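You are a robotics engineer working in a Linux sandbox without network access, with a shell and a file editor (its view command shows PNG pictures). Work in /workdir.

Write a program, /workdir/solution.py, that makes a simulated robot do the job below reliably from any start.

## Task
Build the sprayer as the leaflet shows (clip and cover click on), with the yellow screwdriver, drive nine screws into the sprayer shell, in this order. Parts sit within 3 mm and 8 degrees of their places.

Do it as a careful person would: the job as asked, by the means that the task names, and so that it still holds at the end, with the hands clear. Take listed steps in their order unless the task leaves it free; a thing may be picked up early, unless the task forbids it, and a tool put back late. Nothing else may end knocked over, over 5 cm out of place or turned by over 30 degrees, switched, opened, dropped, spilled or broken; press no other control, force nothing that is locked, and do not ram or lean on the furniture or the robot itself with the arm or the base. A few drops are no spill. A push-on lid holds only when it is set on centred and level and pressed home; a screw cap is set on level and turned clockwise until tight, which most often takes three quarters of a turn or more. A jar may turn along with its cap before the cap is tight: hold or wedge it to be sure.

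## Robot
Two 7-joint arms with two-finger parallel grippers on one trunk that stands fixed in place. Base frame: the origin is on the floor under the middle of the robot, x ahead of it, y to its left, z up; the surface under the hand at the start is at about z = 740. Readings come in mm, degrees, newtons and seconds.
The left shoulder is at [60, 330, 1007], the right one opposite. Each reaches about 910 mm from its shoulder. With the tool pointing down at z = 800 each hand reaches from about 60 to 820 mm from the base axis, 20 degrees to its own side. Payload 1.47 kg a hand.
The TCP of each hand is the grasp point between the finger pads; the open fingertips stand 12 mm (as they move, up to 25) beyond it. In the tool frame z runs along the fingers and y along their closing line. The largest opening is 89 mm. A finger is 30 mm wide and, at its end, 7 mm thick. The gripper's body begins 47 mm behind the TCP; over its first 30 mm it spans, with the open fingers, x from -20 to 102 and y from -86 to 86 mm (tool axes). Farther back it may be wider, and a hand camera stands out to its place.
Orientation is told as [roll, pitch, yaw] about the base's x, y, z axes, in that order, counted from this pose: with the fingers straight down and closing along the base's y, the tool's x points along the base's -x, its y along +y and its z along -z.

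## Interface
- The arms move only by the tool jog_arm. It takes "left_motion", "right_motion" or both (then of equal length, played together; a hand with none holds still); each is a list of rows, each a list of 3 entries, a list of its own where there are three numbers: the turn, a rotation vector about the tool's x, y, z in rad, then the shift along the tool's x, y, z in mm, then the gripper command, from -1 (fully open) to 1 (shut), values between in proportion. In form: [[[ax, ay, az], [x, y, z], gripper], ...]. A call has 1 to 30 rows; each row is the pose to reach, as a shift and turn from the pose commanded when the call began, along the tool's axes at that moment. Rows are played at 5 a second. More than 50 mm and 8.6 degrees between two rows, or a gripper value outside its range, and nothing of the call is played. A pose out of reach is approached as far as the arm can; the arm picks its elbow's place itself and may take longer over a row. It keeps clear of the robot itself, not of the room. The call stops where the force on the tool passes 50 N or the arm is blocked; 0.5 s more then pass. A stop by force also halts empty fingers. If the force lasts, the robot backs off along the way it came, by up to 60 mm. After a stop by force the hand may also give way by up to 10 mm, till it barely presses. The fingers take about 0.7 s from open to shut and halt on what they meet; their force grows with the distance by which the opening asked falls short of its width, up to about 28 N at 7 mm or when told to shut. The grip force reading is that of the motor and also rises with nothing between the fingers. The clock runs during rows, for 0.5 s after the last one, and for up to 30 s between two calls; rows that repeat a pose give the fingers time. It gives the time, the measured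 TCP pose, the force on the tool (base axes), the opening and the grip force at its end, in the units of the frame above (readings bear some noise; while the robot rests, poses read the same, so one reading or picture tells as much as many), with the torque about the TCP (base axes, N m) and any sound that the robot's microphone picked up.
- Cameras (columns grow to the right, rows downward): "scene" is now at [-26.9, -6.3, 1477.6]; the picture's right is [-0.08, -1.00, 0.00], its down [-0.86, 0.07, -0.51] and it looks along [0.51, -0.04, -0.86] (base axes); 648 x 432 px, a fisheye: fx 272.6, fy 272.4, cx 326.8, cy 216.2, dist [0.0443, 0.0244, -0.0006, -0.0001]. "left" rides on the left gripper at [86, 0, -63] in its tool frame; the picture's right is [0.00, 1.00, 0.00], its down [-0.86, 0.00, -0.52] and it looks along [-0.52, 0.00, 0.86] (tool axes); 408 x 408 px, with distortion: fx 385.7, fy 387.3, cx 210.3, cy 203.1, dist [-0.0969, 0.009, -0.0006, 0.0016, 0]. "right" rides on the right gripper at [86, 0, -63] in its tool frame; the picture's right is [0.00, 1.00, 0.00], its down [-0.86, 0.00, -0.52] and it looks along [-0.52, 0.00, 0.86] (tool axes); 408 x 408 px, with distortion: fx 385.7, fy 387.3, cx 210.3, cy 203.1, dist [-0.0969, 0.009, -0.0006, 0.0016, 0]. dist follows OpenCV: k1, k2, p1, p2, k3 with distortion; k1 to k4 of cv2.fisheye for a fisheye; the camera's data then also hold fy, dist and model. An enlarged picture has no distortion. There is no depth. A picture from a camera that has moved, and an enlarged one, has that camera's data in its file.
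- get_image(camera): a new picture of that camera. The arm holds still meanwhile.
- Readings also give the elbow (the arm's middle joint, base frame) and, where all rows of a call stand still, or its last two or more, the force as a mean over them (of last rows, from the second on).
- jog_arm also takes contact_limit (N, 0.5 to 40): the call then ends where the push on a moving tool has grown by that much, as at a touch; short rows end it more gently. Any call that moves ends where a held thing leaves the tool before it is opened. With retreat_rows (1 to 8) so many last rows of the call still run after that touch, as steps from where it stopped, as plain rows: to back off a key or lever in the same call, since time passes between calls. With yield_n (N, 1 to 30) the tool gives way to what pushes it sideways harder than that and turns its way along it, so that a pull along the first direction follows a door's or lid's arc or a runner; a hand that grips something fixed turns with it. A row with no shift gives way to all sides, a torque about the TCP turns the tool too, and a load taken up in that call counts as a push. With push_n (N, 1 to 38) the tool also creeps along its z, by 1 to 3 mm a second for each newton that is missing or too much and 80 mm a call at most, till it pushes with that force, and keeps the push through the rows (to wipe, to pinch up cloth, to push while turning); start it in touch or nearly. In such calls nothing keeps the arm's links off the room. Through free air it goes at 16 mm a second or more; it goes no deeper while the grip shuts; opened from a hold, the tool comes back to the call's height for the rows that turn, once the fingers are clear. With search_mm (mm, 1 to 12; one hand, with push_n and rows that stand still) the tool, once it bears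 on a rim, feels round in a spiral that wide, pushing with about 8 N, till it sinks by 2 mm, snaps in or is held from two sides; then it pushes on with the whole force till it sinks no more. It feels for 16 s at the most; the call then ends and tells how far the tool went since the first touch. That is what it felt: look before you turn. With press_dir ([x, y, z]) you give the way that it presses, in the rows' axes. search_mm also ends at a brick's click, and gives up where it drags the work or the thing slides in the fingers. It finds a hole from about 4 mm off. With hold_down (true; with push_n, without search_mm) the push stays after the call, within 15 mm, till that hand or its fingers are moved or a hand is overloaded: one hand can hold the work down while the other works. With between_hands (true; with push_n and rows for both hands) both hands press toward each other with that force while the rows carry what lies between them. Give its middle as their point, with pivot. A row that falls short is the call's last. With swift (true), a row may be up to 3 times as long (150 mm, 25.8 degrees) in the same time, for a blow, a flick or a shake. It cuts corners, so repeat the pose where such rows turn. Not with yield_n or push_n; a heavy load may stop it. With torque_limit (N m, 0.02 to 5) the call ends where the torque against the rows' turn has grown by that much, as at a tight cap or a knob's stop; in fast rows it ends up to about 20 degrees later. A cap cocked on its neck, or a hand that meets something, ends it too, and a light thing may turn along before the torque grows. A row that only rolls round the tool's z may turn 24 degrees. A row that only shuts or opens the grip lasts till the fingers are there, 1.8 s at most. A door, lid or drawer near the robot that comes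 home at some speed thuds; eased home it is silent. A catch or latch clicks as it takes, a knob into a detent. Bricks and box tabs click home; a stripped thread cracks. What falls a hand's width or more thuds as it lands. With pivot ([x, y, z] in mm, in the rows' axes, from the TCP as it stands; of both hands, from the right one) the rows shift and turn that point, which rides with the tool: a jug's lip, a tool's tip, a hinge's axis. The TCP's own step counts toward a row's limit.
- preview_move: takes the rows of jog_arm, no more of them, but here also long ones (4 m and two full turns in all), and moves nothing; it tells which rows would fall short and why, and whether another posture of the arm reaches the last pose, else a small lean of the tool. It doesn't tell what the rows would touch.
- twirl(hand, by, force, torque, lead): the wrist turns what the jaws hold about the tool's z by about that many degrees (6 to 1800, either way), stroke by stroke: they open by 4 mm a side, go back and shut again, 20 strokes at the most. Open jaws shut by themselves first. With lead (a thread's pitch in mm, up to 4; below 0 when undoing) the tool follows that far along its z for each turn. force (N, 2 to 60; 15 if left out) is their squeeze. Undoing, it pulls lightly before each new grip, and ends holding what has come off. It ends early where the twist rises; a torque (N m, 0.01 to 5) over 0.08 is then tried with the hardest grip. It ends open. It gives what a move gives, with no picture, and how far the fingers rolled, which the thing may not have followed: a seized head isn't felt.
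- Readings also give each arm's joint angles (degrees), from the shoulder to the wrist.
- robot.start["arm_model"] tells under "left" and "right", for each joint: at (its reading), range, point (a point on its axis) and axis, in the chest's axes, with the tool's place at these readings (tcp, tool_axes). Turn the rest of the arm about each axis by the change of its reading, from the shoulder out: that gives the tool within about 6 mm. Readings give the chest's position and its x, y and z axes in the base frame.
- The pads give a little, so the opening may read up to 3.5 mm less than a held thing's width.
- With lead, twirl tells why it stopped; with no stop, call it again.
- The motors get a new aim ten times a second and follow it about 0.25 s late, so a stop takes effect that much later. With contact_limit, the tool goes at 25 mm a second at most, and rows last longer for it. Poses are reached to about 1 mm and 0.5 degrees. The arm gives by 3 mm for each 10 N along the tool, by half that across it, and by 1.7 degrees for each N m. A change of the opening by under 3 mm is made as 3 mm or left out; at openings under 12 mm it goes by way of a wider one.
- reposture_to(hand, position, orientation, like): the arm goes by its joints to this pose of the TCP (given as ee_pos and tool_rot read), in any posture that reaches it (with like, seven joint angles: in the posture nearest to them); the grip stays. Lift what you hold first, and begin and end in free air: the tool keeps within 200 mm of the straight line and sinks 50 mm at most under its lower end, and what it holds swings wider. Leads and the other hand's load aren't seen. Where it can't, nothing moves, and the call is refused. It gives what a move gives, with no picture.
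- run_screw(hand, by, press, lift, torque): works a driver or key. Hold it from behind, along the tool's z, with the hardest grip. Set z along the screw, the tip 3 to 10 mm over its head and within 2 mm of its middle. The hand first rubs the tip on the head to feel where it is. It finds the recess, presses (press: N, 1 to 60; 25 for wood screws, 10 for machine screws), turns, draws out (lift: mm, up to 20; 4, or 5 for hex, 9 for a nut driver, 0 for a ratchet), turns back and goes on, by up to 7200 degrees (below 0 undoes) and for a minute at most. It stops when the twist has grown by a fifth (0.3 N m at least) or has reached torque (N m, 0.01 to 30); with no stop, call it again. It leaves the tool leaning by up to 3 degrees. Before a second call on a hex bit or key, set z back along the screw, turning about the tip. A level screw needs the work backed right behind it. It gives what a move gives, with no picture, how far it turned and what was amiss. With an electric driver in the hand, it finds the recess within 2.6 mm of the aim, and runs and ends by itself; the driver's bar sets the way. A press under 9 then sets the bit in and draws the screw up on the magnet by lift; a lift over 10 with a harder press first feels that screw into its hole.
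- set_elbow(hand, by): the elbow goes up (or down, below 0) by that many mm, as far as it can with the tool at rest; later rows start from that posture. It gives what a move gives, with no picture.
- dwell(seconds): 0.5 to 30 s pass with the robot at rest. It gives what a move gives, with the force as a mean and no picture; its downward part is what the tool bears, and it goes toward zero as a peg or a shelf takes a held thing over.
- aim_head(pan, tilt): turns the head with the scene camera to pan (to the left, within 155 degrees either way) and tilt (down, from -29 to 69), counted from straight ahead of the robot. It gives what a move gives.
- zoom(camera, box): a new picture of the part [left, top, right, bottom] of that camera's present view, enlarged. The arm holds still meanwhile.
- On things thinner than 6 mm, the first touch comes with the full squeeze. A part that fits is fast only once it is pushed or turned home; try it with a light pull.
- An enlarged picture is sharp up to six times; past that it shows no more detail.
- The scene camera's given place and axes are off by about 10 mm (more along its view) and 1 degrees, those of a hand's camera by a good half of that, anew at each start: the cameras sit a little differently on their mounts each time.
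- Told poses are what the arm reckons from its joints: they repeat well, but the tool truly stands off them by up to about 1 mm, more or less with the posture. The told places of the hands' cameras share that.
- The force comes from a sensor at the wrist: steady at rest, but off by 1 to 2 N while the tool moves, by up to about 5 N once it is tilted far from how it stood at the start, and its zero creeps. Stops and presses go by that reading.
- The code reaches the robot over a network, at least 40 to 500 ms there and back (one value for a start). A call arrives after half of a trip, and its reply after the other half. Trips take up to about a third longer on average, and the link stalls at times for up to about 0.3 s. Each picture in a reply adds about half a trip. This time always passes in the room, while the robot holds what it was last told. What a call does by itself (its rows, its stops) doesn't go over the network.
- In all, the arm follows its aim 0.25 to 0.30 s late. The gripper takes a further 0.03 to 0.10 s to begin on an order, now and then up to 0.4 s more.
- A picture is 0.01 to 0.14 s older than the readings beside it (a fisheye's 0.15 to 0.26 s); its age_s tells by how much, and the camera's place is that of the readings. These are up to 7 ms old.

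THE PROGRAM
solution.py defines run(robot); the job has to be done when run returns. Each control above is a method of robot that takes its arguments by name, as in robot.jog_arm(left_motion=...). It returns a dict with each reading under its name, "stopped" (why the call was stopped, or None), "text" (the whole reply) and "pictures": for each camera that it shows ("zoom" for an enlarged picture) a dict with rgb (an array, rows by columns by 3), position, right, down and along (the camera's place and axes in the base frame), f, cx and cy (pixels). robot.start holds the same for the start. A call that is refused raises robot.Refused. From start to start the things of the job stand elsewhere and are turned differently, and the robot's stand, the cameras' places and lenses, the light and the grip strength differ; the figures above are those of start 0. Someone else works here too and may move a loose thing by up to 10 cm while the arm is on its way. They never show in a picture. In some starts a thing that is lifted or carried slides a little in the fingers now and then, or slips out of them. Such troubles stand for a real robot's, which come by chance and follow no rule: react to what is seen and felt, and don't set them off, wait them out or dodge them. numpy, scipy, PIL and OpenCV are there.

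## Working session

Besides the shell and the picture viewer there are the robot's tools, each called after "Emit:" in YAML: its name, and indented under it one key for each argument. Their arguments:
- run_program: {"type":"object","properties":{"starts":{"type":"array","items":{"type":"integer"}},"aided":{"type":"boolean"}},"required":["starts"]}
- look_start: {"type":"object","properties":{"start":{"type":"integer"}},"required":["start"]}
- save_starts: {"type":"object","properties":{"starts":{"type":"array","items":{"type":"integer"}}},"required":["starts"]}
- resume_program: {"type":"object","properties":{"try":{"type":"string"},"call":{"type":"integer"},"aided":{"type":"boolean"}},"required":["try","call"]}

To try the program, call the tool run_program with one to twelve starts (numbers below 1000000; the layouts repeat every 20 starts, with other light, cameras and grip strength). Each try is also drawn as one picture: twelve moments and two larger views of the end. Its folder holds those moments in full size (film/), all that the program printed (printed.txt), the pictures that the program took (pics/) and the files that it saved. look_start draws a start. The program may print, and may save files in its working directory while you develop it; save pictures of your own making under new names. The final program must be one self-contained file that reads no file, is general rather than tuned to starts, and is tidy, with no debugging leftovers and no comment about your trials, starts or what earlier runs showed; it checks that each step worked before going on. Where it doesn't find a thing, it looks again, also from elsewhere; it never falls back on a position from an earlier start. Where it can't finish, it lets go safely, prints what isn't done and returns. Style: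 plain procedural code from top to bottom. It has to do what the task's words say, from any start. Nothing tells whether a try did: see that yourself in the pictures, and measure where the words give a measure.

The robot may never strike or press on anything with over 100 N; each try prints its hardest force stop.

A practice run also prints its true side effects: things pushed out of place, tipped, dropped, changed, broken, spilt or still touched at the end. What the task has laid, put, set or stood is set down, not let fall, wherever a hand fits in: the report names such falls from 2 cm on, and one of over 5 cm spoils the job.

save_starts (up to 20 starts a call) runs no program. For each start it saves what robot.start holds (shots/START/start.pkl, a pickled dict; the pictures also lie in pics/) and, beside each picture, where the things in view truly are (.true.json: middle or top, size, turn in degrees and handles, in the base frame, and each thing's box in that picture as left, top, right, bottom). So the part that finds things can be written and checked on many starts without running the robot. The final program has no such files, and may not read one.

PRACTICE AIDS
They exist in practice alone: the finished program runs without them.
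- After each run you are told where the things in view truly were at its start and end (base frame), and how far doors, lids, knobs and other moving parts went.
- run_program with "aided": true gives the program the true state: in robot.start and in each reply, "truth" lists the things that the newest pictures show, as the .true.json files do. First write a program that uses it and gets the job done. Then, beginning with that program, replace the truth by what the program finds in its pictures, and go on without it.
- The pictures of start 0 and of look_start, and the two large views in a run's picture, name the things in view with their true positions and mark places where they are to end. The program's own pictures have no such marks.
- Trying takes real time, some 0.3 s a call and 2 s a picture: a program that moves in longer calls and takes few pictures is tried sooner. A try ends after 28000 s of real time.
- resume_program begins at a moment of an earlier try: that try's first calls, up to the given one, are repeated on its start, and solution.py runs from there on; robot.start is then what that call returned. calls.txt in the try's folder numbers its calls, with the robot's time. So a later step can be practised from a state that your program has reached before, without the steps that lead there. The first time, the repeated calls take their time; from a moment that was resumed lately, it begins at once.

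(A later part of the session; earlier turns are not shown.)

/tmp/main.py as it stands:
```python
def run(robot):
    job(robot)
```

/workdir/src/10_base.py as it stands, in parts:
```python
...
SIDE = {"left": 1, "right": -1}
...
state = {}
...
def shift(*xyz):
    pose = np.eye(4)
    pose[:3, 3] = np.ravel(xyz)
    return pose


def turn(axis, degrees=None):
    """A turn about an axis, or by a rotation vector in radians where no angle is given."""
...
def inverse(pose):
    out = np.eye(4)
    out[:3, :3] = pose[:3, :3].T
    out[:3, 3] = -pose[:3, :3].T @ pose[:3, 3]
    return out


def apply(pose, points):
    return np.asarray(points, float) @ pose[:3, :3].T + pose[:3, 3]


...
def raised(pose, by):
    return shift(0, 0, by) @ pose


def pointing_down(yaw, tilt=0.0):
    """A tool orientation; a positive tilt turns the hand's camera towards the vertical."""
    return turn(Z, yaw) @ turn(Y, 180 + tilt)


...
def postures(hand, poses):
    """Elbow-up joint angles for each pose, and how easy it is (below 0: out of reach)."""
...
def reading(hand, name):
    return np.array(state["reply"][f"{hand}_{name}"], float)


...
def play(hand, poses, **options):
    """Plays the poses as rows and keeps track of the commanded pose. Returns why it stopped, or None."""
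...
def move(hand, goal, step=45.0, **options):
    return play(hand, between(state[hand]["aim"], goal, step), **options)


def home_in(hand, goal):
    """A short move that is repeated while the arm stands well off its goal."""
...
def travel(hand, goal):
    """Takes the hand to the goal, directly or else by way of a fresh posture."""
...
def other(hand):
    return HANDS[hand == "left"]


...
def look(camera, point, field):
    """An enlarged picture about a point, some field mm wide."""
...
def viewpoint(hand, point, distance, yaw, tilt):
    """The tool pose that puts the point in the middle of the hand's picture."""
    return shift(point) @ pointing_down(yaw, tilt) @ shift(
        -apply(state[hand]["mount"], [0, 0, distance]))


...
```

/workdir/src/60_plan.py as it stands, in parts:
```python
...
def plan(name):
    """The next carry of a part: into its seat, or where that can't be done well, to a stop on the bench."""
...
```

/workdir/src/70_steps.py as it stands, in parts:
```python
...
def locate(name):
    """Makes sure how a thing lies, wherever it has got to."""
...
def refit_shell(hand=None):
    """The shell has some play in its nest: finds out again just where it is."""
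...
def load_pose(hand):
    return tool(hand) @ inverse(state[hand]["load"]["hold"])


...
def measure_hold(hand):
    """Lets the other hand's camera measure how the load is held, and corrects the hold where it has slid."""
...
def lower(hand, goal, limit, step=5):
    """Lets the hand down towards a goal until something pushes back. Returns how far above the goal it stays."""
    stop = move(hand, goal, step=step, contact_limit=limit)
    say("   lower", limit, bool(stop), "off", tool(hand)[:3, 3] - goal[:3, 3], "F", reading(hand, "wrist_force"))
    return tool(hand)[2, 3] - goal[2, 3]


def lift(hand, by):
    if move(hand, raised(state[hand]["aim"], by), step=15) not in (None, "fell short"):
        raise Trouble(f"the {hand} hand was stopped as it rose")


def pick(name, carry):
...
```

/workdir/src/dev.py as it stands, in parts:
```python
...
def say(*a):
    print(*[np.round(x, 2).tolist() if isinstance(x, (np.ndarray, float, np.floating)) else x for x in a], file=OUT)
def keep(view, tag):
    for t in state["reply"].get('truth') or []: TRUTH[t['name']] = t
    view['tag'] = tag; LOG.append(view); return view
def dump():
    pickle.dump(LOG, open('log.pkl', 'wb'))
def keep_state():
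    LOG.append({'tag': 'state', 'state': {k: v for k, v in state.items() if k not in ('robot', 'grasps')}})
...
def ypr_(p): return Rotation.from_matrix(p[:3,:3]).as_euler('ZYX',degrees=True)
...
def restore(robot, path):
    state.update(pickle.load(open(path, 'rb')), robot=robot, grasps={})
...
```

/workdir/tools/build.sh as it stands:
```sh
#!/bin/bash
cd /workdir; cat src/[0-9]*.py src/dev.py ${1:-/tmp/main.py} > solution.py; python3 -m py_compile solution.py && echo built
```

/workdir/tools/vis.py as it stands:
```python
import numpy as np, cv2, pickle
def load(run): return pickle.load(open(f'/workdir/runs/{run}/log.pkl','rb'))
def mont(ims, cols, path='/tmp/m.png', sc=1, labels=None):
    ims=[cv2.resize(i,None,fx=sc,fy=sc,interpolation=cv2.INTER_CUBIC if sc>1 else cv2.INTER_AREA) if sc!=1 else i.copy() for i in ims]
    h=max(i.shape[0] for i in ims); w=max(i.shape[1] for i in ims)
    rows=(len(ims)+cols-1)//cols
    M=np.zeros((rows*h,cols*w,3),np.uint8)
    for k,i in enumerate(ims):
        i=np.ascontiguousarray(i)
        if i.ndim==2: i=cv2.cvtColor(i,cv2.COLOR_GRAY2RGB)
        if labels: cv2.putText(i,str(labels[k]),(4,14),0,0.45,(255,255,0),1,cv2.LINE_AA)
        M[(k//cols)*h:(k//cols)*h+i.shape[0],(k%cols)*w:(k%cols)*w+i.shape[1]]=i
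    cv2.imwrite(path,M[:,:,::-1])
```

```bash
cd /workdir && for s in 2 6 7 8 5; do echo "## $s"; awk '/plan cover/,/CHECKPOINT screws/' runs/028_start$s/out.txt | grep -v "reposture\|->" | cut -c1-170 | grep "lower\|watch cover\|TROUBLE\|hover\|seated" ; done
```

```text
## 2
  hover 2.0 [0.05, -0.24, 0.0] 0.0
   lower 5 False off [0.27, -0.16, -0.02] F [0.0, -0.3, 0.5]
   watch cover 0.62 slid 1.21 [-0.17, 0.62, -1.02] [-0.18, -0.03, 0.15] [0.62, 0.62, 0.62, 0.62, 0.62, 0.62, 0.62, 0.62]  [504.27, 0.22, 830.12] [504.02, -0.4, 831.13]
   lower 3.5 True off [0.73, -0.81, 19.49] F [0.3, -0.3, -0.2]
   watch cover 0.62 slid 1.43 [-0.25, 0.88, -0.58] [-0.92, 0.27, -0.08] [0.5, 0.62, 0.5, 0.62, 0.5, 0.5, 0.25, 0.5]  [504.14, 0.78, 831.29] [503.85, -0.11, 831.85]
   lower 3.5 True off [-0.22, -0.14, 21.2] F [0.3, -0.3, -0.7]
   lower 3.5 True off [-0.02, -0.94, 18.9] F [-0.6, 0.0, 0.7]
   lower 3.5 True off [0.28, -0.74, 18.0] F [0.1, -0.2, 0.7]
   lower 3.5 True off [0.53, -0.52, 18.6] F [0.2, -0.3, 0.4]
   lower 3.5 True off [0.33, -0.96, 19.4] F [-0.2, -0.1, -0.4]
   lower 3.5 True off [0.53, -0.42, 5.0] F [-0.3, -0.1, 1.1]
 seated cover left 2 [-0.47, -0.21, 1.37] [0.07, -0.0, 0.22]
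   lower 4 True off [0.18, 0.48, 7.12] F [0.4, -0.4, 0.7]
   lower 30 True off [1.78, 0.08, 21.02] F [-1.0, 1.2, 3.0]
 seated cover left 2 [-0.16, 0.13, 0.14] [-0.07, -0.08, 0.2]
## 6
  hover 1.6 [-0.12, -0.19, 0.0] 0.0
   lower 5 False off [-0.36, -0.1, -0.4] F [0.3, -0.1, 0.3]
   watch cover 0.75 slid 1.08 [-0.26, -0.98, 0.48] [0.13, -0.01, 0.19] [0.62, 0.75, 0.62, 0.62, 0.75, 0.62, 0.75, 0.62]  [552.73, -149.87, 831.47] [552.47, -148.89, 830.9
   lower 3.5 True off [0.05, 1.0, 18.66] F [0.3, 0.1, -0.3]
   watch cover 0.62 slid 1.33 [0.01, -0.44, -0.18] [-0.94, 0.36, 0.16] [0.62, 0.62, 0.62, 0.62, 0.62, 0.62, 0.62, 0.62]  [552.53, -149.59, 831.13] [552.54, -149.15, 831.3
   lower 3.5 True off [0.72, 0.33, 20.4] F [0.1, -0.2, -0.5]
   lower 3.5 True off [0.12, 0.23, 20.3] F [0.4, -0.1, -0.2]
   lower 3.5 True off [0.52, 0.33, 17.5] F [0.0, -0.3, 0.3]
   lower 3.5 True off [0.07, -0.15, 5.4] F [0.1, -0.5, 0.1]
 seated cover right 2 [-0.9, 0.62, 1.25] [0.12, -0.08, -0.03]
   lower 4 True off [0.16, 1.14, 6.32] F [0.3, -0.5, 0.5]
   lower 30 True off [0.76, 1.04, 19.92] F [-1.2, -0.7, 2.9]
 seated cover right 2 [-0.94, 0.63, 0.35] [-0.13, -0.11, 0.08]
## 7
  hover 1.6 [-0.51, 0.21, -0.0] 0.0
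   lower 5 False off [-0.15, 0.26, 0.14] F [0.0, -0.9, -0.3]
   watch cover 0.88 slid 0.74 [-0.45, 0.13, 0.3] [-0.27, -0.02, 0.21] [0.88, 0.88, 0.75, 0.88, 0.75, 0.75, 0.75, 0.75]  [553.51, -99.36, 831.78] [553.06, -99.48, 831.49]
   lower 3.5 True off [-0.04, 0.52, 18.15] F [-0.3, -0.8, -0.8]
   watch cover 1.0 slid 2.09 [-1.22, 0.23, 0.26] [-1.12, 0.26, 0.22] [0.88, 1.0, 0.75, 0.88, 0.88, 1.0, 0.75, 0.88]  [553.5, -99.89, 831.34] [552.28, -100.12, 831.08]
   lower 3.5 True off [0.29, 0.02, 4.4] F [-0.2, -0.6, -0.1]
 seated cover right 2 [-0.2, 1.31, 1.33] [0.38, 0.14, 0.15]
   lower 4 True off [0.45, 0.29, 6.35] F [0.0, -0.7, -0.1]
   lower 30 True off [0.65, -0.31, 20.15] F [-2.0, -1.6, 3.1]
 seated cover right 2 [-0.01, 1.99, 0.34] [0.15, -0.12, 0.26]
## 8
  hover 1.6 [-0.68, 0.04, -0.0] 0.0
   lower 5 False off [-0.17, -0.31, -0.2] F [0.3, -0.4, 0.2]
   watch cover 0.25 slid 8.99 [0.48, 1.44, -0.27] [-0.09, -8.63, -0.03] [0.25, 0.25, 0.25, 0.25, 0.25, 0.25, 0.25, 0.25]  [652.63, -149.96, 830.93] [653.13, -151.39, 831.
   lower 3.5 True off [0.28, 0.31, 23.45] F [0.0, -0.1, 0.0]
   watch cover 0.62 slid 4.82 [0.35, 1.09, 1.98] [-1.57, -3.4, 0.17] [0.25, 0.62, 0.25, 0.12, 0.25, 0.5, 0.25, 0.5]  [652.4, -150.73, 831.17] [652.76, -151.8, 829.18]
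   lower 3.5 True off [0.54, 0.17, 5.15] F [0.2, 0.0, 0.9]
 seated cover right 2 [-0.02, 0.9, 1.25] [0.11, -0.09, -0.02]
   lower 4 True off [0.07, 0.3, 5.72] F [0.2, -0.4, 1.0]
   lower 30 False off [0.77, -0.2, 19.22] F [-13.3, -5.0, 25.5]
 seated cover right 2 [-0.14, 0.54, 0.32] [-0.14, -0.04, 0.07]
## 5
  hover 2 [0.33, -0.13, -0.0] 0.0
   lower 5 True off [0.0, 0.02, 20.57] F [0.5, -0.7, 0.3]
TROUBLE the fingers met something beside the cover 824.0
  hover 2 [0.31, -0.02, -0.0] 0.0
   lower 5 False off [0.85, -0.08, 0.27] F [0.7, -0.6, 0.2]
   watch cover 0.38 slid 17.93 [0.09, -0.67, -14.46] [-0.07, 22.39, -1.29] [0.38, 0.25, 0.25, 0.38, 0.38, 0.12, 0.38, 0.12]  [503.09, -99.67, 831.97] [503.0, -100.34, 846
   lower 3.5 True off [-0.48, -0.4, 4.35] F [-0.3, -1.3, 1.2]
 seated cover right 2 [0.1, 0.66, 1.13] [-0.1, -0.1, 0.0]
   lower 4 True off [1.24, -0.3, 5.71] F [-0.2, -0.4, 0.3]
   lower 30 False off [1.44, -0.5, 19.51] F [-11.3, 9.0, 26.9]
 seated cover right 2 [-0.0, -0.23, 0.26] [-0.3, -0.17, -0.1]
```

```bash
cd /workdir && awk '/plan driver/,/DONE/' runs/028_start8/out.txt | grep -v "reposture\|->\|home\|blocked" | cut -c1-190 | head -120
```

```text
 plan driver right 0.59 140 [-26.65, 0.0, 14.25] [0.42, 0.0, -0.91]
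  hover 1.77 [0.17, 1.02, 0.0] 0.0
   lower 5 False off [-0.46, 0.55, -0.59] F [-0.4, -0.3, 0.1]
  width 33.6 34 28.3 [-0.5, -0.1, 1.1]
  level False
   watch cost 11.32 1
   watch driver 0.86 slid 1.18 [1.02, -0.17, -0.59] [0.01, -0.6, 0.1] [0.69, 0.69, 0.69, 0.7, 0.69, 0.69, 0.86, 0.7]  [672.11, -140.68, 903.8] [672.64, -141.11, 904.96]
   glance driver moved 2.25 share 0.89 None [0.08, 0.69, 0.91] w 33.6
   lower 4 True off [0.37, 0.45, 7.15] F [1.4, 1.1, -1.7]
  well 6 0 depth 6.85
  pushed [0.67, 0.55, -7.05] [-1.2, 0.0, 9.0]
short 8.91 0.33 0 3
   glance driver moved 2.0 share 0.91 0.89 [-0.19, -0.02, 0.12] w 33.6
   watch cost 10.89 1
   watch driver 0.8 slid 1.05 [0.56, -0.28, 1.06] [0.16, 0.62, 0.18] [0.8, 0.79, 0.79, 0.79, 0.76, 0.8, 0.53, 0.8]  [571.37, -137.23, 903.98] [571.48, -137.43, 904.04]
   glance driver moved 0.76 share 0.91 0.91 [-0.04, -0.14, -0.28] w 33.6
   lower 4 True off [0.81, 0.06, 7.1] F [1.3, 0.4, 0.6]
  well 8 0 depth 6.9
  pushed [0.71, 0.36, -7.1] [-0.4, 0.2, 8.2]
   glance driver moved 1.56 share 0.93 0.91 [0.53, 0.02, 0.11] w 33.6
   lower 4 True off [0.09, 0.36, 7.31] F [1.5, 0.6, -1.6]
  well 7 0 depth 6.69
  pushed [0.29, 0.76, -6.99] [-1.1, 0.0, 8.1]
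short 6.86 0.22 0 3
   glance driver moved 5.97 share 0.89 0.93 [-2.77, -0.04, 0.47] w 33.6
   watch cost 11.03 1
   watch driver 0.76 slid 1.86 [-1.68, -0.34, 0.71] [0.13, 0.27, 0.05] [0.76, 0.74, 0.74, 0.67, 0.71, 0.76, 0.61, 0.5]  [673.05, -67.23, 904.28] [672.79, -66.78, 902.45]
   glance driver moved 1.56 share 0.88 0.89 [0.2, 0.14, 0.52] w 33.6
   lower 4 True off [0.52, 0.54, 7.77] F [0.9, 0.4, 0.6]
  well 5 0 depth 6.23
  pushed [0.82, 1.04, -6.33] [-1.1, -0.2, 8.8]
short 7.52 0.32 0 3
   glance driver moved 0.7 share 0.93 0.88 [0.05, 0.17, -0.0] w 33.6
   lower 4 True off [0.76, 0.19, 8.17] F [0.8, 0.4, 0.3]
  well 1 0 depth 5.83
  pushed [-0.14, 0.39, -6.43] [-0.1, 0.4, 8.2]
short 7.21 0.59 0 3
   glance driver moved 0.34 share 0.93 0.93 [0.03, -0.03, -0.03] w 33.6
   lower 4 True off [0.36, 0.08, 8.07] F [1.1, 0.5, 0.2]
  well 0 0 depth 5.93
  pushed [1.26, 0.48, -7.23] [0.5, 0.2, 9.0]
short 8.01 0.58 0 3
   glance driver moved 0.95 share 0.91 0.93 [-0.11, -0.11, -0.16] w 33.6
   lower 4 True off [0.24, 0.09, 8.06] F [0.7, 0.7, 0.1]
  well 2 0 depth 5.94
  pushed [1.24, -0.31, -6.84] [-0.5, 0.4, 8.9]
short 8.68 0.53 0 3
   glance driver moved 4.35 share 0.94 0.91 [-2.17, -0.23, 0.84] w 33.6
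   watch cost inf 0
   glance driver moved 0.39 share 0.96 0.94 [-0.11, -0.12, 0.07] w 33.6
   lower 4 True off [-0.25, -0.12, 10.76] F [1.1, 0.4, 0.1]
  well 3 0 depth 3.24
   watch cost inf 0
   glance driver moved 1.82 share 0.95 0.96 [0.1, 0.43, 0.26] w 33.6
   lower 4 True off [0.35, -0.02, 10.66] F [0.6, 0.4, 0.0]
  well 3 1 depth 3.34
   lower 4 True off [0.19, -0.22, 10.86] F [0.3, 0.5, 0.1]
  well 3 2 depth 3.14
   lower 4 True off [0.31, -0.02, 10.56] F [1.5, 0.6, 0.8]
  well 3 3 depth 3.44
   lower 4 True off [-0.28, -0.01, 10.66] F [1.0, 0.4, 0.4]
  well 3 4 depth 3.34
   lower 4 True off [-0.22, 1.17, 10.46] F [2.0, 1.7, -0.6]
  well 3 5 depth 3.54
   lower 4 True off [-0.12, 0.69, 10.86] F [1.7, 0.5, -1.0]
  well 3 6 depth 3.14
   lower 4 True off [-0.78, 1.07, 10.66] F [0.9, 1.6, -0.6]
  well 3 7 depth 3.34
   watch cost inf 0
   glance driver moved 1.48 share 0.94 0.95 [-0.53, 0.07, 0.03] w 33.6
   lower 4 True off [0.03, -0.12, 10.56] F [0.6, 0.3, 0.3]
  well 3 8 depth 3.44
   lower 4 True off [0.47, 0.18, 10.76] F [4.0, 0.5, 0.4]
  well 3 9 depth 3.24
   lower 4 True off [0.29, 0.0, 15.86] F [1.5, 0.5, 0.4]
  well 3 10 depth -1.86
   lower 4 True off [0.31, 0.07, 18.56] F [2.5, 1.4, -0.5]
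  well 3 11 depth -4.56
   lower 4 True off [0.21, 0.3, 10.76] F [1.2, 0.5, 0.2]
  well 3 12 depth 3.24
   lower 4 True off [0.79, 0.47, 16.36] F [2.8, 0.2, -1.3]
  well 3 13 depth -2.36
TROUBLE the driver does not find its way into a well 1286.1
   glance driver moved 4.44 share 0.98 0.94 [-0.59, -0.34, -0.42] w 33.6
   watch cost 2.5 2
   watch driver 0.85 slid 3.93 [-3.37, 1.82, 1.24] [-0.3, 0.18, -0.91] [0.84, 0.25, 0.85, 0.85, 0.8, 0.79, 0.45, 0.31]  [495.59, -232.82, 796.84] [493.45, -229.92, 797.42]
   lower 3.5 True off [-0.75, 0.57, 10.8] F [-0.6, -0.2, -3.0]
   placed driver 0 0.8 [-0.84, 0.61, 0.99]
  screw contrast 6 0.4699999988079071
  screw contrast 8 0.44999998807907104
  screw contrast 7 0.44999998807907104
  screw contrast 5 0.44999998807907104
  screw contrast 1 0.4000000059604645
  screw contrast 0 0.5199999809265137
  screw contrast 2 0.5
  screw contrast 3 0.4699999988079071
  screw contrast 4 0.03999999910593033
   tumbled 1.62 against 1.62
inspect driver right 1.62 [493.23, -232.23, 757.45] [120.38, -0.18, 0.0] moved [0.87, 0.9] ground [0.45, 0.18] 
 plan driver right 0.59 140 [-26.65, 0.0, 14.25] [0.42, 0.0, -0.91]
  hover 1.75 [0.04, 0.49, 0.0] 0.0
   lower 5 False off [0.4, -0.08, 0.01] F [-0.5, -0.4, -0.2]
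  width 33.6 34 28.5 [-1.5, 1.1, 3.2]
  level False
   watch cost inf 0
   glance driver moved 3.0 share 0.9 None [0.45, 0.55, 0.82] w 33.6
   lower 4 True off [-0.48, 0.39, 6.68] F [1.3, 0.5, -1.9]
  well 4 0 depth 7.32
  pushed [0.12, 0.49, -7.62] [-1.2, 0.4, 9.4]
short 6.64 0.33 0 3
  level False
   glance driver moved 2.04 share 0.96 0.9 [-0.35, -0.09, -0.62] w 33.6
   watch cost 2.5 2
   watch driver 0.82 slid 1.22 [0.23, 1.15, -0.63] [-0.04, -0.27, -0.4] [0.8, 0.34, 0.8, 0.8, 0.8, 0.8, 0.82, 0.35]  [494.66, -234.26, 796.61] [494.49, -234.92, 796.81]
   lower 3.5 True off [0.07, -0.39, 10.26] F [-0.8, -0.4, -2.6]
   placed driver 0 0.26 [0.1, -0.37, 0.26]
  screw contrast 6 0.550000011920929
  screw contrast 8 0.550000011920929
  screw contrast 7 0.5600000023841858
  screw contrast 5 0.49000000953674316
```

```bash
cd /workdir && grep CHECKPOINT runs/028_start*/out.txt | grep "cover\|screws"; cat > /tmp/e1.py <<'E'
def run(robot):
    restore(robot, '/workdir/runs/028_start6/cp_cover.pkl')
    try:
        refit_shell("right"); locate("cover")
        carry = plan("cover"); hand = carry["hand"]; pick("cover", carry)
        say("hold", state[hand]["load"]["hold"])
        goal = carry["goal"]; load = state[hand]["load"]
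        travel(hand, raised(goal @ load["hold"], 40))
        measure_hold(hand)
        say("shell", state["things"]["shell"])
        for dx in (-1.6, -0.8, 0, 0.8, 1.6):
            for dy in (-1.6, -0.8, 0, 0.8, 1.6):
                target = goal @ shift(dx, dy, 0) @ load["hold"]
                home_in(hand, raised(target, 26))
                play(hand, [state[hand]["aim"]] * 2)
                f0, t0 = reading(hand, "wrist_force"), reading(hand, "torque")
                high = lower(hand, raised(target, -3), 3.5) - 3
                p = inverse(goal) @ load_pose(hand)
                if high > 4:
                    move(hand, raised(state[hand]["aim"], -1.5)); play(hand, [state[hand]["aim"]] * 3)
                f, t = (reading(hand, "wrist_force") - f0) @ goal[:3, :3], (reading(hand, "torque") - t0) @ goal[:3, :3]
                say("TRY", dx, dy, "high", high, p[:3, 3], ypr_(p), "F", f, "T", t * 1000, "at", np.array([-t[1], t[0]]) * 1000 / (f[2] + 1e-6) + load["hold"][:2, 3])
                lift(hand, 26 - high)
        travel(hand, raised(goal @ load["hold"], 40))
        measure_hold(hand)
        travel(hand, raised(goal @ load["hold"], 200))
        side = SIDE[hand]
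        poses = [shift(480, 130 * side, 1030) @ turn(X, -80 * side) @ pointing_down(yaw) for yaw in range(0, 360, 30)]
        ease = postures(hand, poses)[1]
        say("ease", ease)
        travel(hand, poses[int(np.argmax(ease))])
        pt = load_pose(hand)[:3, 3]
        w = other(hand)
        poses = [viewpoint(w, pt, 300, yaw, tilt) for yaw in range(0, 360, 30) for tilt in (-45, -55)]
        sc = [postures(w, p)[1][0] + 3 * ((p @ state[w]["mount"])[:3, 2] @ load_pose(hand)[:3, 2]) for p in poses]
        travel(w, poses[int(np.argmax(sc))])
        for c, f in (((0, 0, 0), 280), ((70, 60, 0), 120), ((-60, 60, 0), 120), ((-45, -40, 0), 140)):
            v = keep(look(w, apply(load_pose(hand), c), f), "under"); v["fit"] = load_pose(hand)
    finally:
        keep_state(); dump()
E
tools/build.sh /tmp/e1.py
```

```text
runs/028_start2/out.txt:CHECKPOINT cover 429 702.7
runs/028_start2/out.txt:CHECKPOINT screws 565 950.1
runs/028_start4/out.txt:CHECKPOINT cover 545 865.5
runs/028_start4/out.txt:CHECKPOINT screws 644 1019.2
runs/028_start5/out.txt:CHECKPOINT cover 416 699.4
runs/028_start5/out.txt:CHECKPOINT screws 540 935.8
runs/028_start6/out.txt:CHECKPOINT cover 450 774.0
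runs/028_start6/out.txt:CHECKPOINT screws 567 970.3
runs/028_start7/out.txt:CHECKPOINT cover 444 851.9
runs/028_start7/out.txt:CHECKPOINT screws 559 1081.2
runs/028_start8/out.txt:CHECKPOINT cover 440 805.5
runs/028_start8/out.txt:CHECKPOINT screws 554 1025.4
built
```

Emit:
resume_program:
  try: "028_start6"
  call: 450

```text
start 6: the program ran to its end; ended at 1033 s after 177 calls; force stops 0; side effects: spr cover is still touched; picture: runs/029_start6/film.png
truly, at the start (base frame, mm): pump motor middle [589.0, 219.0, 760.0], turned -89.0 degrees; pump head middle [559.0, 36.0, 759.0], turned -75.0 degrees; green circuit board middle [621.0, 87.0, 763.0], turned -75.0 degrees; line filter middle [524.0, 202.0, 758.0], turned -89.0 degrees; brass jet middle [542.0, 134.0, 755.0], turned 105.0 degrees; blue lamp board middle [559.0, 67.0, 761.0], turned -75.0 degrees; red contact middle [489.0, 146.0, 762.0], turned -75.0 degrees; black contact middle [441.0, 133.0, 762.0], turned -75.0 degrees; sprayer cell middle [450.0, 193.0, 757.0], turned -75.0 degrees; teal micro switch middle [709.0, 0.0, 750.0], turned -128.0 degrees; orange motor clip middle [699.0, -85.0, 746.0], turned -26.0 degrees; sprayer cover middle [485.0, -540.0, 753.0], turned -81.0 degrees; yellow screwdriver middle [725.0, -263.0, 757.0], turned 49.0 degrees; sprayer shell middle [553.0, -150.0, 771.0], turned -90.0 degrees; grey parts board middle [531.0, 134.0, 749.0], turned -75.0 degrees
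truly, at the end (base frame, mm): pump motor middle [614.0, -73.0, 778.0], turned -72.0 degrees; pump head middle [614.0, -108.0, 778.0], turned -90.0 degrees; green circuit board middle [612.0, -147.0, 777.0], turned -90.0 degrees; line filter middle [614.0, -188.0, 778.0], turned -72.0 degrees; brass jet middle [614.0, -233.0, 778.0], turned 180.0 degrees; blue lamp board middle [614.0, -240.0, 781.0], turned -90.0 degrees; red contact middle [559.0, -74.0, 777.0], turned -90.0 degrees; black contact middle [488.0, -74.0, 777.0], turned -90.0 degrees; sprayer cell middle [524.0, -74.0, 780.0], turned -90.0 degrees; teal micro switch middle [576.0, -112.0, 780.0], turned 90.0 degrees; orange motor clip middle [614.0, -73.0, 784.0], turned -90.0 degrees; sprayer cover middle [471.0, -120.0, 1007.0], turned -180.0 degrees; yellow screwdriver middle [725.0, -263.0, 757.0], turned 49.0 degrees; sprayer shell middle [554.0, -150.0, 771.0], turned -90.0 degrees; grey parts board middle [531.0, 134.0, 749.0], turned -75.0 degrees
```

```bash
cd /workdir && grep "TRY\|watch cover\|hold\|shell" runs/029_start6/out.txt | cut -c1-220; sed -n 1,60p tools/lib.py; python - <<'E'
exec(open('/workdir/tools/lib.py').read())
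L=pickle.load(open('/workdir/runs/029_start6/log.pkl','rb'))
V=[v for v in L if v['tag']=='under']
import cv2
ims=[cv2.resize(v['rgb'],(640,640)) for v in V]
im=np.vstack([np.hstack(ims[:2]),np.hstack(ims[2:])])
cv2.imwrite('/tmp/m.png',im[...,::-1])
E
```

```text
 refit shell [9, 8] [-0.03, -0.12, 0.0] 0.08
hold [[-0.0, 1.0, 0.0, -9.5], [1.0, -0.0, -0.0, -20.54], [-0.0, -0.0, -1.0, 13.47], [0.0, 0.0, 0.0, 1.0]]
   watch cover 0.75 slid 0.68 [0.39, -0.12, -0.34] [0.08, 0.04, 0.22] [0.62, 0.75, 0.62, 0.62, 0.75, 0.62, 0.75, 0.62]  [552.99, -149.8, 829.96] [553.38, -149.68, 830.3]
shell [[-0.0, 1.0, -0.0, 552.57], [-1.0, -0.0, -0.0, -149.74], [-0.0, 0.0, 1.0, 771.65], [0.0, 0.0, 0.0, 1.0]]
TRY -1.6 -1.6 high 10.05 [-1.99, -1.55, 10.05] [0.16, 0.02, 0.01] F [0.3, -0.2, 0.0] T [9.98, 40.0, -0.0] at [-2216134.7, 553054.77]
TRY -1.6 -0.8 high 1.45 [-1.01, -0.21, 1.49] [-0.34, 0.02, 0.11] F [-0.2, 0.2, 0.9] T [-9.98, -60.0, 10.0] at [57.33, -31.65]
TRY -1.6 0 high 9.95 [-1.97, 0.95, 9.97] [0.16, -0.08, 0.01] F [-0.1, -0.3, 3.1] T [90.02, -39.96, -10.0] at [3.55, 8.47]
TRY -1.6 0.8 high 9.95 [-1.67, 0.55, 9.97] [0.16, -0.08, 0.01] F [-0.2, 0.2, 3.0] T [160.0, 0.07, 10.01] at [-9.37, 32.76]
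TRY -1.6 1.6 high 1.75 [-0.88, 1.23, 1.72] [-0.44, 0.02, -0.09] F [0.6, -0.8, 0.8] T [49.97, 70.02, -30.0] at [-96.87, 41.89]
TRY -0.8 -1.6 high 1.45 [-0.52, -0.58, 1.45] [-0.04, 0.02, 0.01] F [0.1, 1.2, 0.8] T [50.02, -39.98, -20.0] at [40.63, 41.95]
TRY -0.8 -0.8 high 1.45 [-1.02, 0.02, 1.45] [-0.04, 0.02, 0.01] F [0.2, 0.2, 0.6] T [-20.01, 29.99, -0.0] at [-59.33, -53.92]
TRY -0.8 0 high 1.55 [-0.62, 0.72, 1.55] [-0.04, 0.02, 0.01] F [-0.1, 0.2, 0.9] T [-20.0, -10.01, 10.0] at [1.77, -42.79]
TRY -0.8 0.8 high 1.55 [-0.52, 1.0, 1.52] [-0.04, 0.02, -0.09] F [0.2, -0.2, 1.1] T [10.0, 0.0, -10.0] at [-9.35, -11.48]
TRY -0.8 1.6 high 1.45 [-0.39, 1.28, 1.42] [-0.14, 0.02, -0.09] F [0.2, -0.8, 1.5] T [-9.99, -30.0, -30.0] at [10.66, -27.23]
TRY 0 -1.6 high 1.45 [-0.3, -0.63, 1.54] [-0.04, -0.08, 0.21] F [-0.0, 0.0, 1.1] T [-10.0, -0.0, -10.0] at [-9.34, -29.66]
TRY 0 -0.8 high 1.45 [-0.5, -0.03, 1.54] [-0.04, -0.08, 0.21] F [0.2, -0.1, 1.6] T [-50.0, -0.02, -10.0] at [-9.33, -51.82]
TRY 0 0 high 1.35 [-0.6, 0.77, 1.44] [-0.04, -0.08, 0.21] F [0.1, -0.1, 1.0] T [-9.99, -20.0, -10.0] at [10.66, -30.56]
TRY 0 0.8 high 1.35 [-0.2, 1.07, 1.44] [-0.04, -0.08, 0.21] F [0.3, -0.4, 1.7] T [-9.99, -20.0, -20.0] at [2.42, -26.45]
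TRY 0 1.6 high 1.25 [-0.23, 1.16, 1.24] [0.06, 0.32, 0.11] F [-0.4, -0.6, 1.6] T [-9.97, -70.0, 20.0] at [34.41, -26.8]
TRY 0.8 -1.6 high 15.15 [0.4, -0.83, 15.31] [-0.04, -0.48, 0.21] F [-0.4, -0.3, 2.1] T [200.1, -249.92, 20.01] at [109.66, 74.72]
TRY 0.8 -0.8 high 15.85 [0.77, -0.63, 15.76] [0.06, -0.08, -0.29] F [-0.2, 0.4, 1.9] T [200.11, -269.92, 60.01] at [132.72, 84.75]
TRY 0.8 0 high 16.55 [1.01, 0.27, 16.43] [-0.04, 0.32, -0.19] F [-0.4, -0.2, 2.5] T [190.09, -229.92, 10.01] at [82.62, 55.47]
TRY 0.8 0.8 high 15.25 [1.13, 0.67, 15.36] [-0.04, -0.18, 0.21] F [-0.0, 0.3, 2.5] T [180.11, -269.93, 20.01] at [98.63, 51.47]
TRY 0.8 1.6 high 15.75 [0.52, 1.58, 15.81] [0.06, 0.12, 0.21] F [0.2, -0.2, 1.1] T [150.04, -109.94, 20.01] at [90.6, 115.83]
TRY 1.6 -1.6 high 16.15 [1.24, -1.31, 16.08] [0.06, 0.02, -0.19] F [0.2, 0.0, 1.4] T [130.05, -119.95, 10.01] at [76.33, 72.32]
TRY 1.6 -0.8 high 16.55 [1.62, -0.71, 16.46] [0.06, 0.12, -0.19] F [-0.2, 0.3, 1.3] T [50.05, -119.98, 30.0] at [82.95, 17.93]
TRY 1.6 0 high 15.65 [1.7, 0.2, 15.63] [-0.04, -0.08, -0.09] F [-0.4, 0.1, 0.9] T [100.07, -179.96, 20.01] at [190.61, 90.62]
TRY 1.6 0.8 high 13.15 [1.34, 1.08, 13.36] [-0.24, -0.38, 0.41] F [-0.4, 0.5, 2.8] T [230.15, -379.91, 60.02] at [126.34, 61.63]
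TRY 1.6 1.6 high 13.85 [1.49, 1.48, 13.94] [-0.14, 0.12, 0.31] F [-0.1, -0.3, 2.8] T [220.15, -369.91, -39.98] at [122.77, 58.06]
   watch cover 0.75 slid 2.28 [0.04, -0.36, -1.16] [-1.15, 1.52, 0.13] [0.62, 0.62, 0.62, 0.62, 0.62, 0.62, 0.75, 0.62]  [552.21, -150.09, 830.15] [552.26, -149.73, 831.31]
import sys,glob,pickle
sys.path.insert(0,'/workdir/tools')
from vis import *
for _f in sorted(glob.glob('/workdir/src/[0-9]*.py')): exec(compile(open(_f).read(),_f,'exec'))
np.set_printoptions(precision=2,suppress=True,linewidth=170)
def ortho(view, frame, u0, u1, v0, v1, w, ppm=12, grid=5):
    """top-down resample in a frame at height w; u to the right, v up"""
    us=u0+(np.arange(int((u1-u0)*ppm))+.5)/ppm; vs=v1-(np.arange(int((v1-v0)*ppm))+.5)/ppm
    U,V=np.meshgrid(us,vs); px=project(view,apply(frame,np.stack([U,V,np.full_like(U,w)],-1))).astype(np.float32)
    im=cv2.remap(view['rgb'],px[...,0],px[...,1],cv2.INTER_CUBIC)
    if grid:
        for u in np.arange(np.ceil(u0),u1):
            x=int((u-u0)*ppm); big=u%grid==0
            cv2.line(im,(x,0),(x,10 if big else 4),(255,255,0),1)
            if u%(2*grid)==0: cv2.putText(im,'%d'%u,(x-10,24),0,0.4,(255,255,0),1,cv2.LINE_AA)
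        for v in np.arange(np.ceil(v0),v1):
            y=int((v1-v)*ppm); big=v%grid==0
            cv2.line(im,(0,y),(10 if big else 4,y),(255,255,0),1)
            if v%(2*grid)==0: cv2.putText(im,'%d'%v,(12,y+4),0,0.4,(255,255,0),1,cv2.LINE_AA)
    return im
def stretch(im,lo=1,hi=99.5):
    a,b=np.percentile(im,[lo,hi]); return np.clip((im.astype(float)-a)/(b-a)*255,0,255).astype(np.uint8)
def overlay(view,pieces,pose,k=2,others=(),img=None):
    im=cv2.resize(view['rgb'],None,fx=k,fy=k,interpolation=cv2.INTER_CUBIC) if img is None else img
    p,a,c=outline(pieces,pose,view,list(others)+fingers_in(view))
    for q in project(view,p): cv2.circle(im,tuple(int(round(x*16)) for x in (q+.5)*k-.5),14,(255,0,255),-1,cv2.LINE_AA,4)
    return im
def around(view,im,point,field,k=2,size=300):
    q=(project(view,point)+.5)*k; h=field*scale_at(view,point)*k/2
    M=np.array([[size/(2*h),0,size/2-q[0]*size/(2*h)],[0,size/(2*h),size/2-q[1]*size/(2*h)]])
    return cv2.warpAffine(im,M,(size,size),flags=cv2.INTER_LINEAR)
def ypr(p): return Rotation.from_matrix(p[:3,:3]).as_euler('ZYX',degrees=True)
NAMES={'motor':'pump motor','head':'pump head','clip':'orange motor clip','filter':'line filter','green':'green circuit board','jet':'brass jet','lamp':'blue lamp board','black':'black contact','red':'red contact','cell':'sprayer cell','switch':'teal micro switch','driver':'yellow screwdriver','cover':'sprayer cover'}
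import json
def pic(f,camera='right'):
    j=json.load(open(f[:-4]+'.json')); t=told_pose(j)
    return dict(camera=camera,rgb=cv2.imread(f)[:,:,::-1].copy(),told=t,pose=t,f=j['f'],middle=np.array([j['cx'],j['cy']]),hands={})
def say(*a): print(*[np.round(x, 2).tolist() if isinstance(x, (np.ndarray, float)) else x for x in a])
def keep(v,t): return v
def ypr_(p): return ypr(p)
TRUTH={}
def truth_of(n): return ""
```

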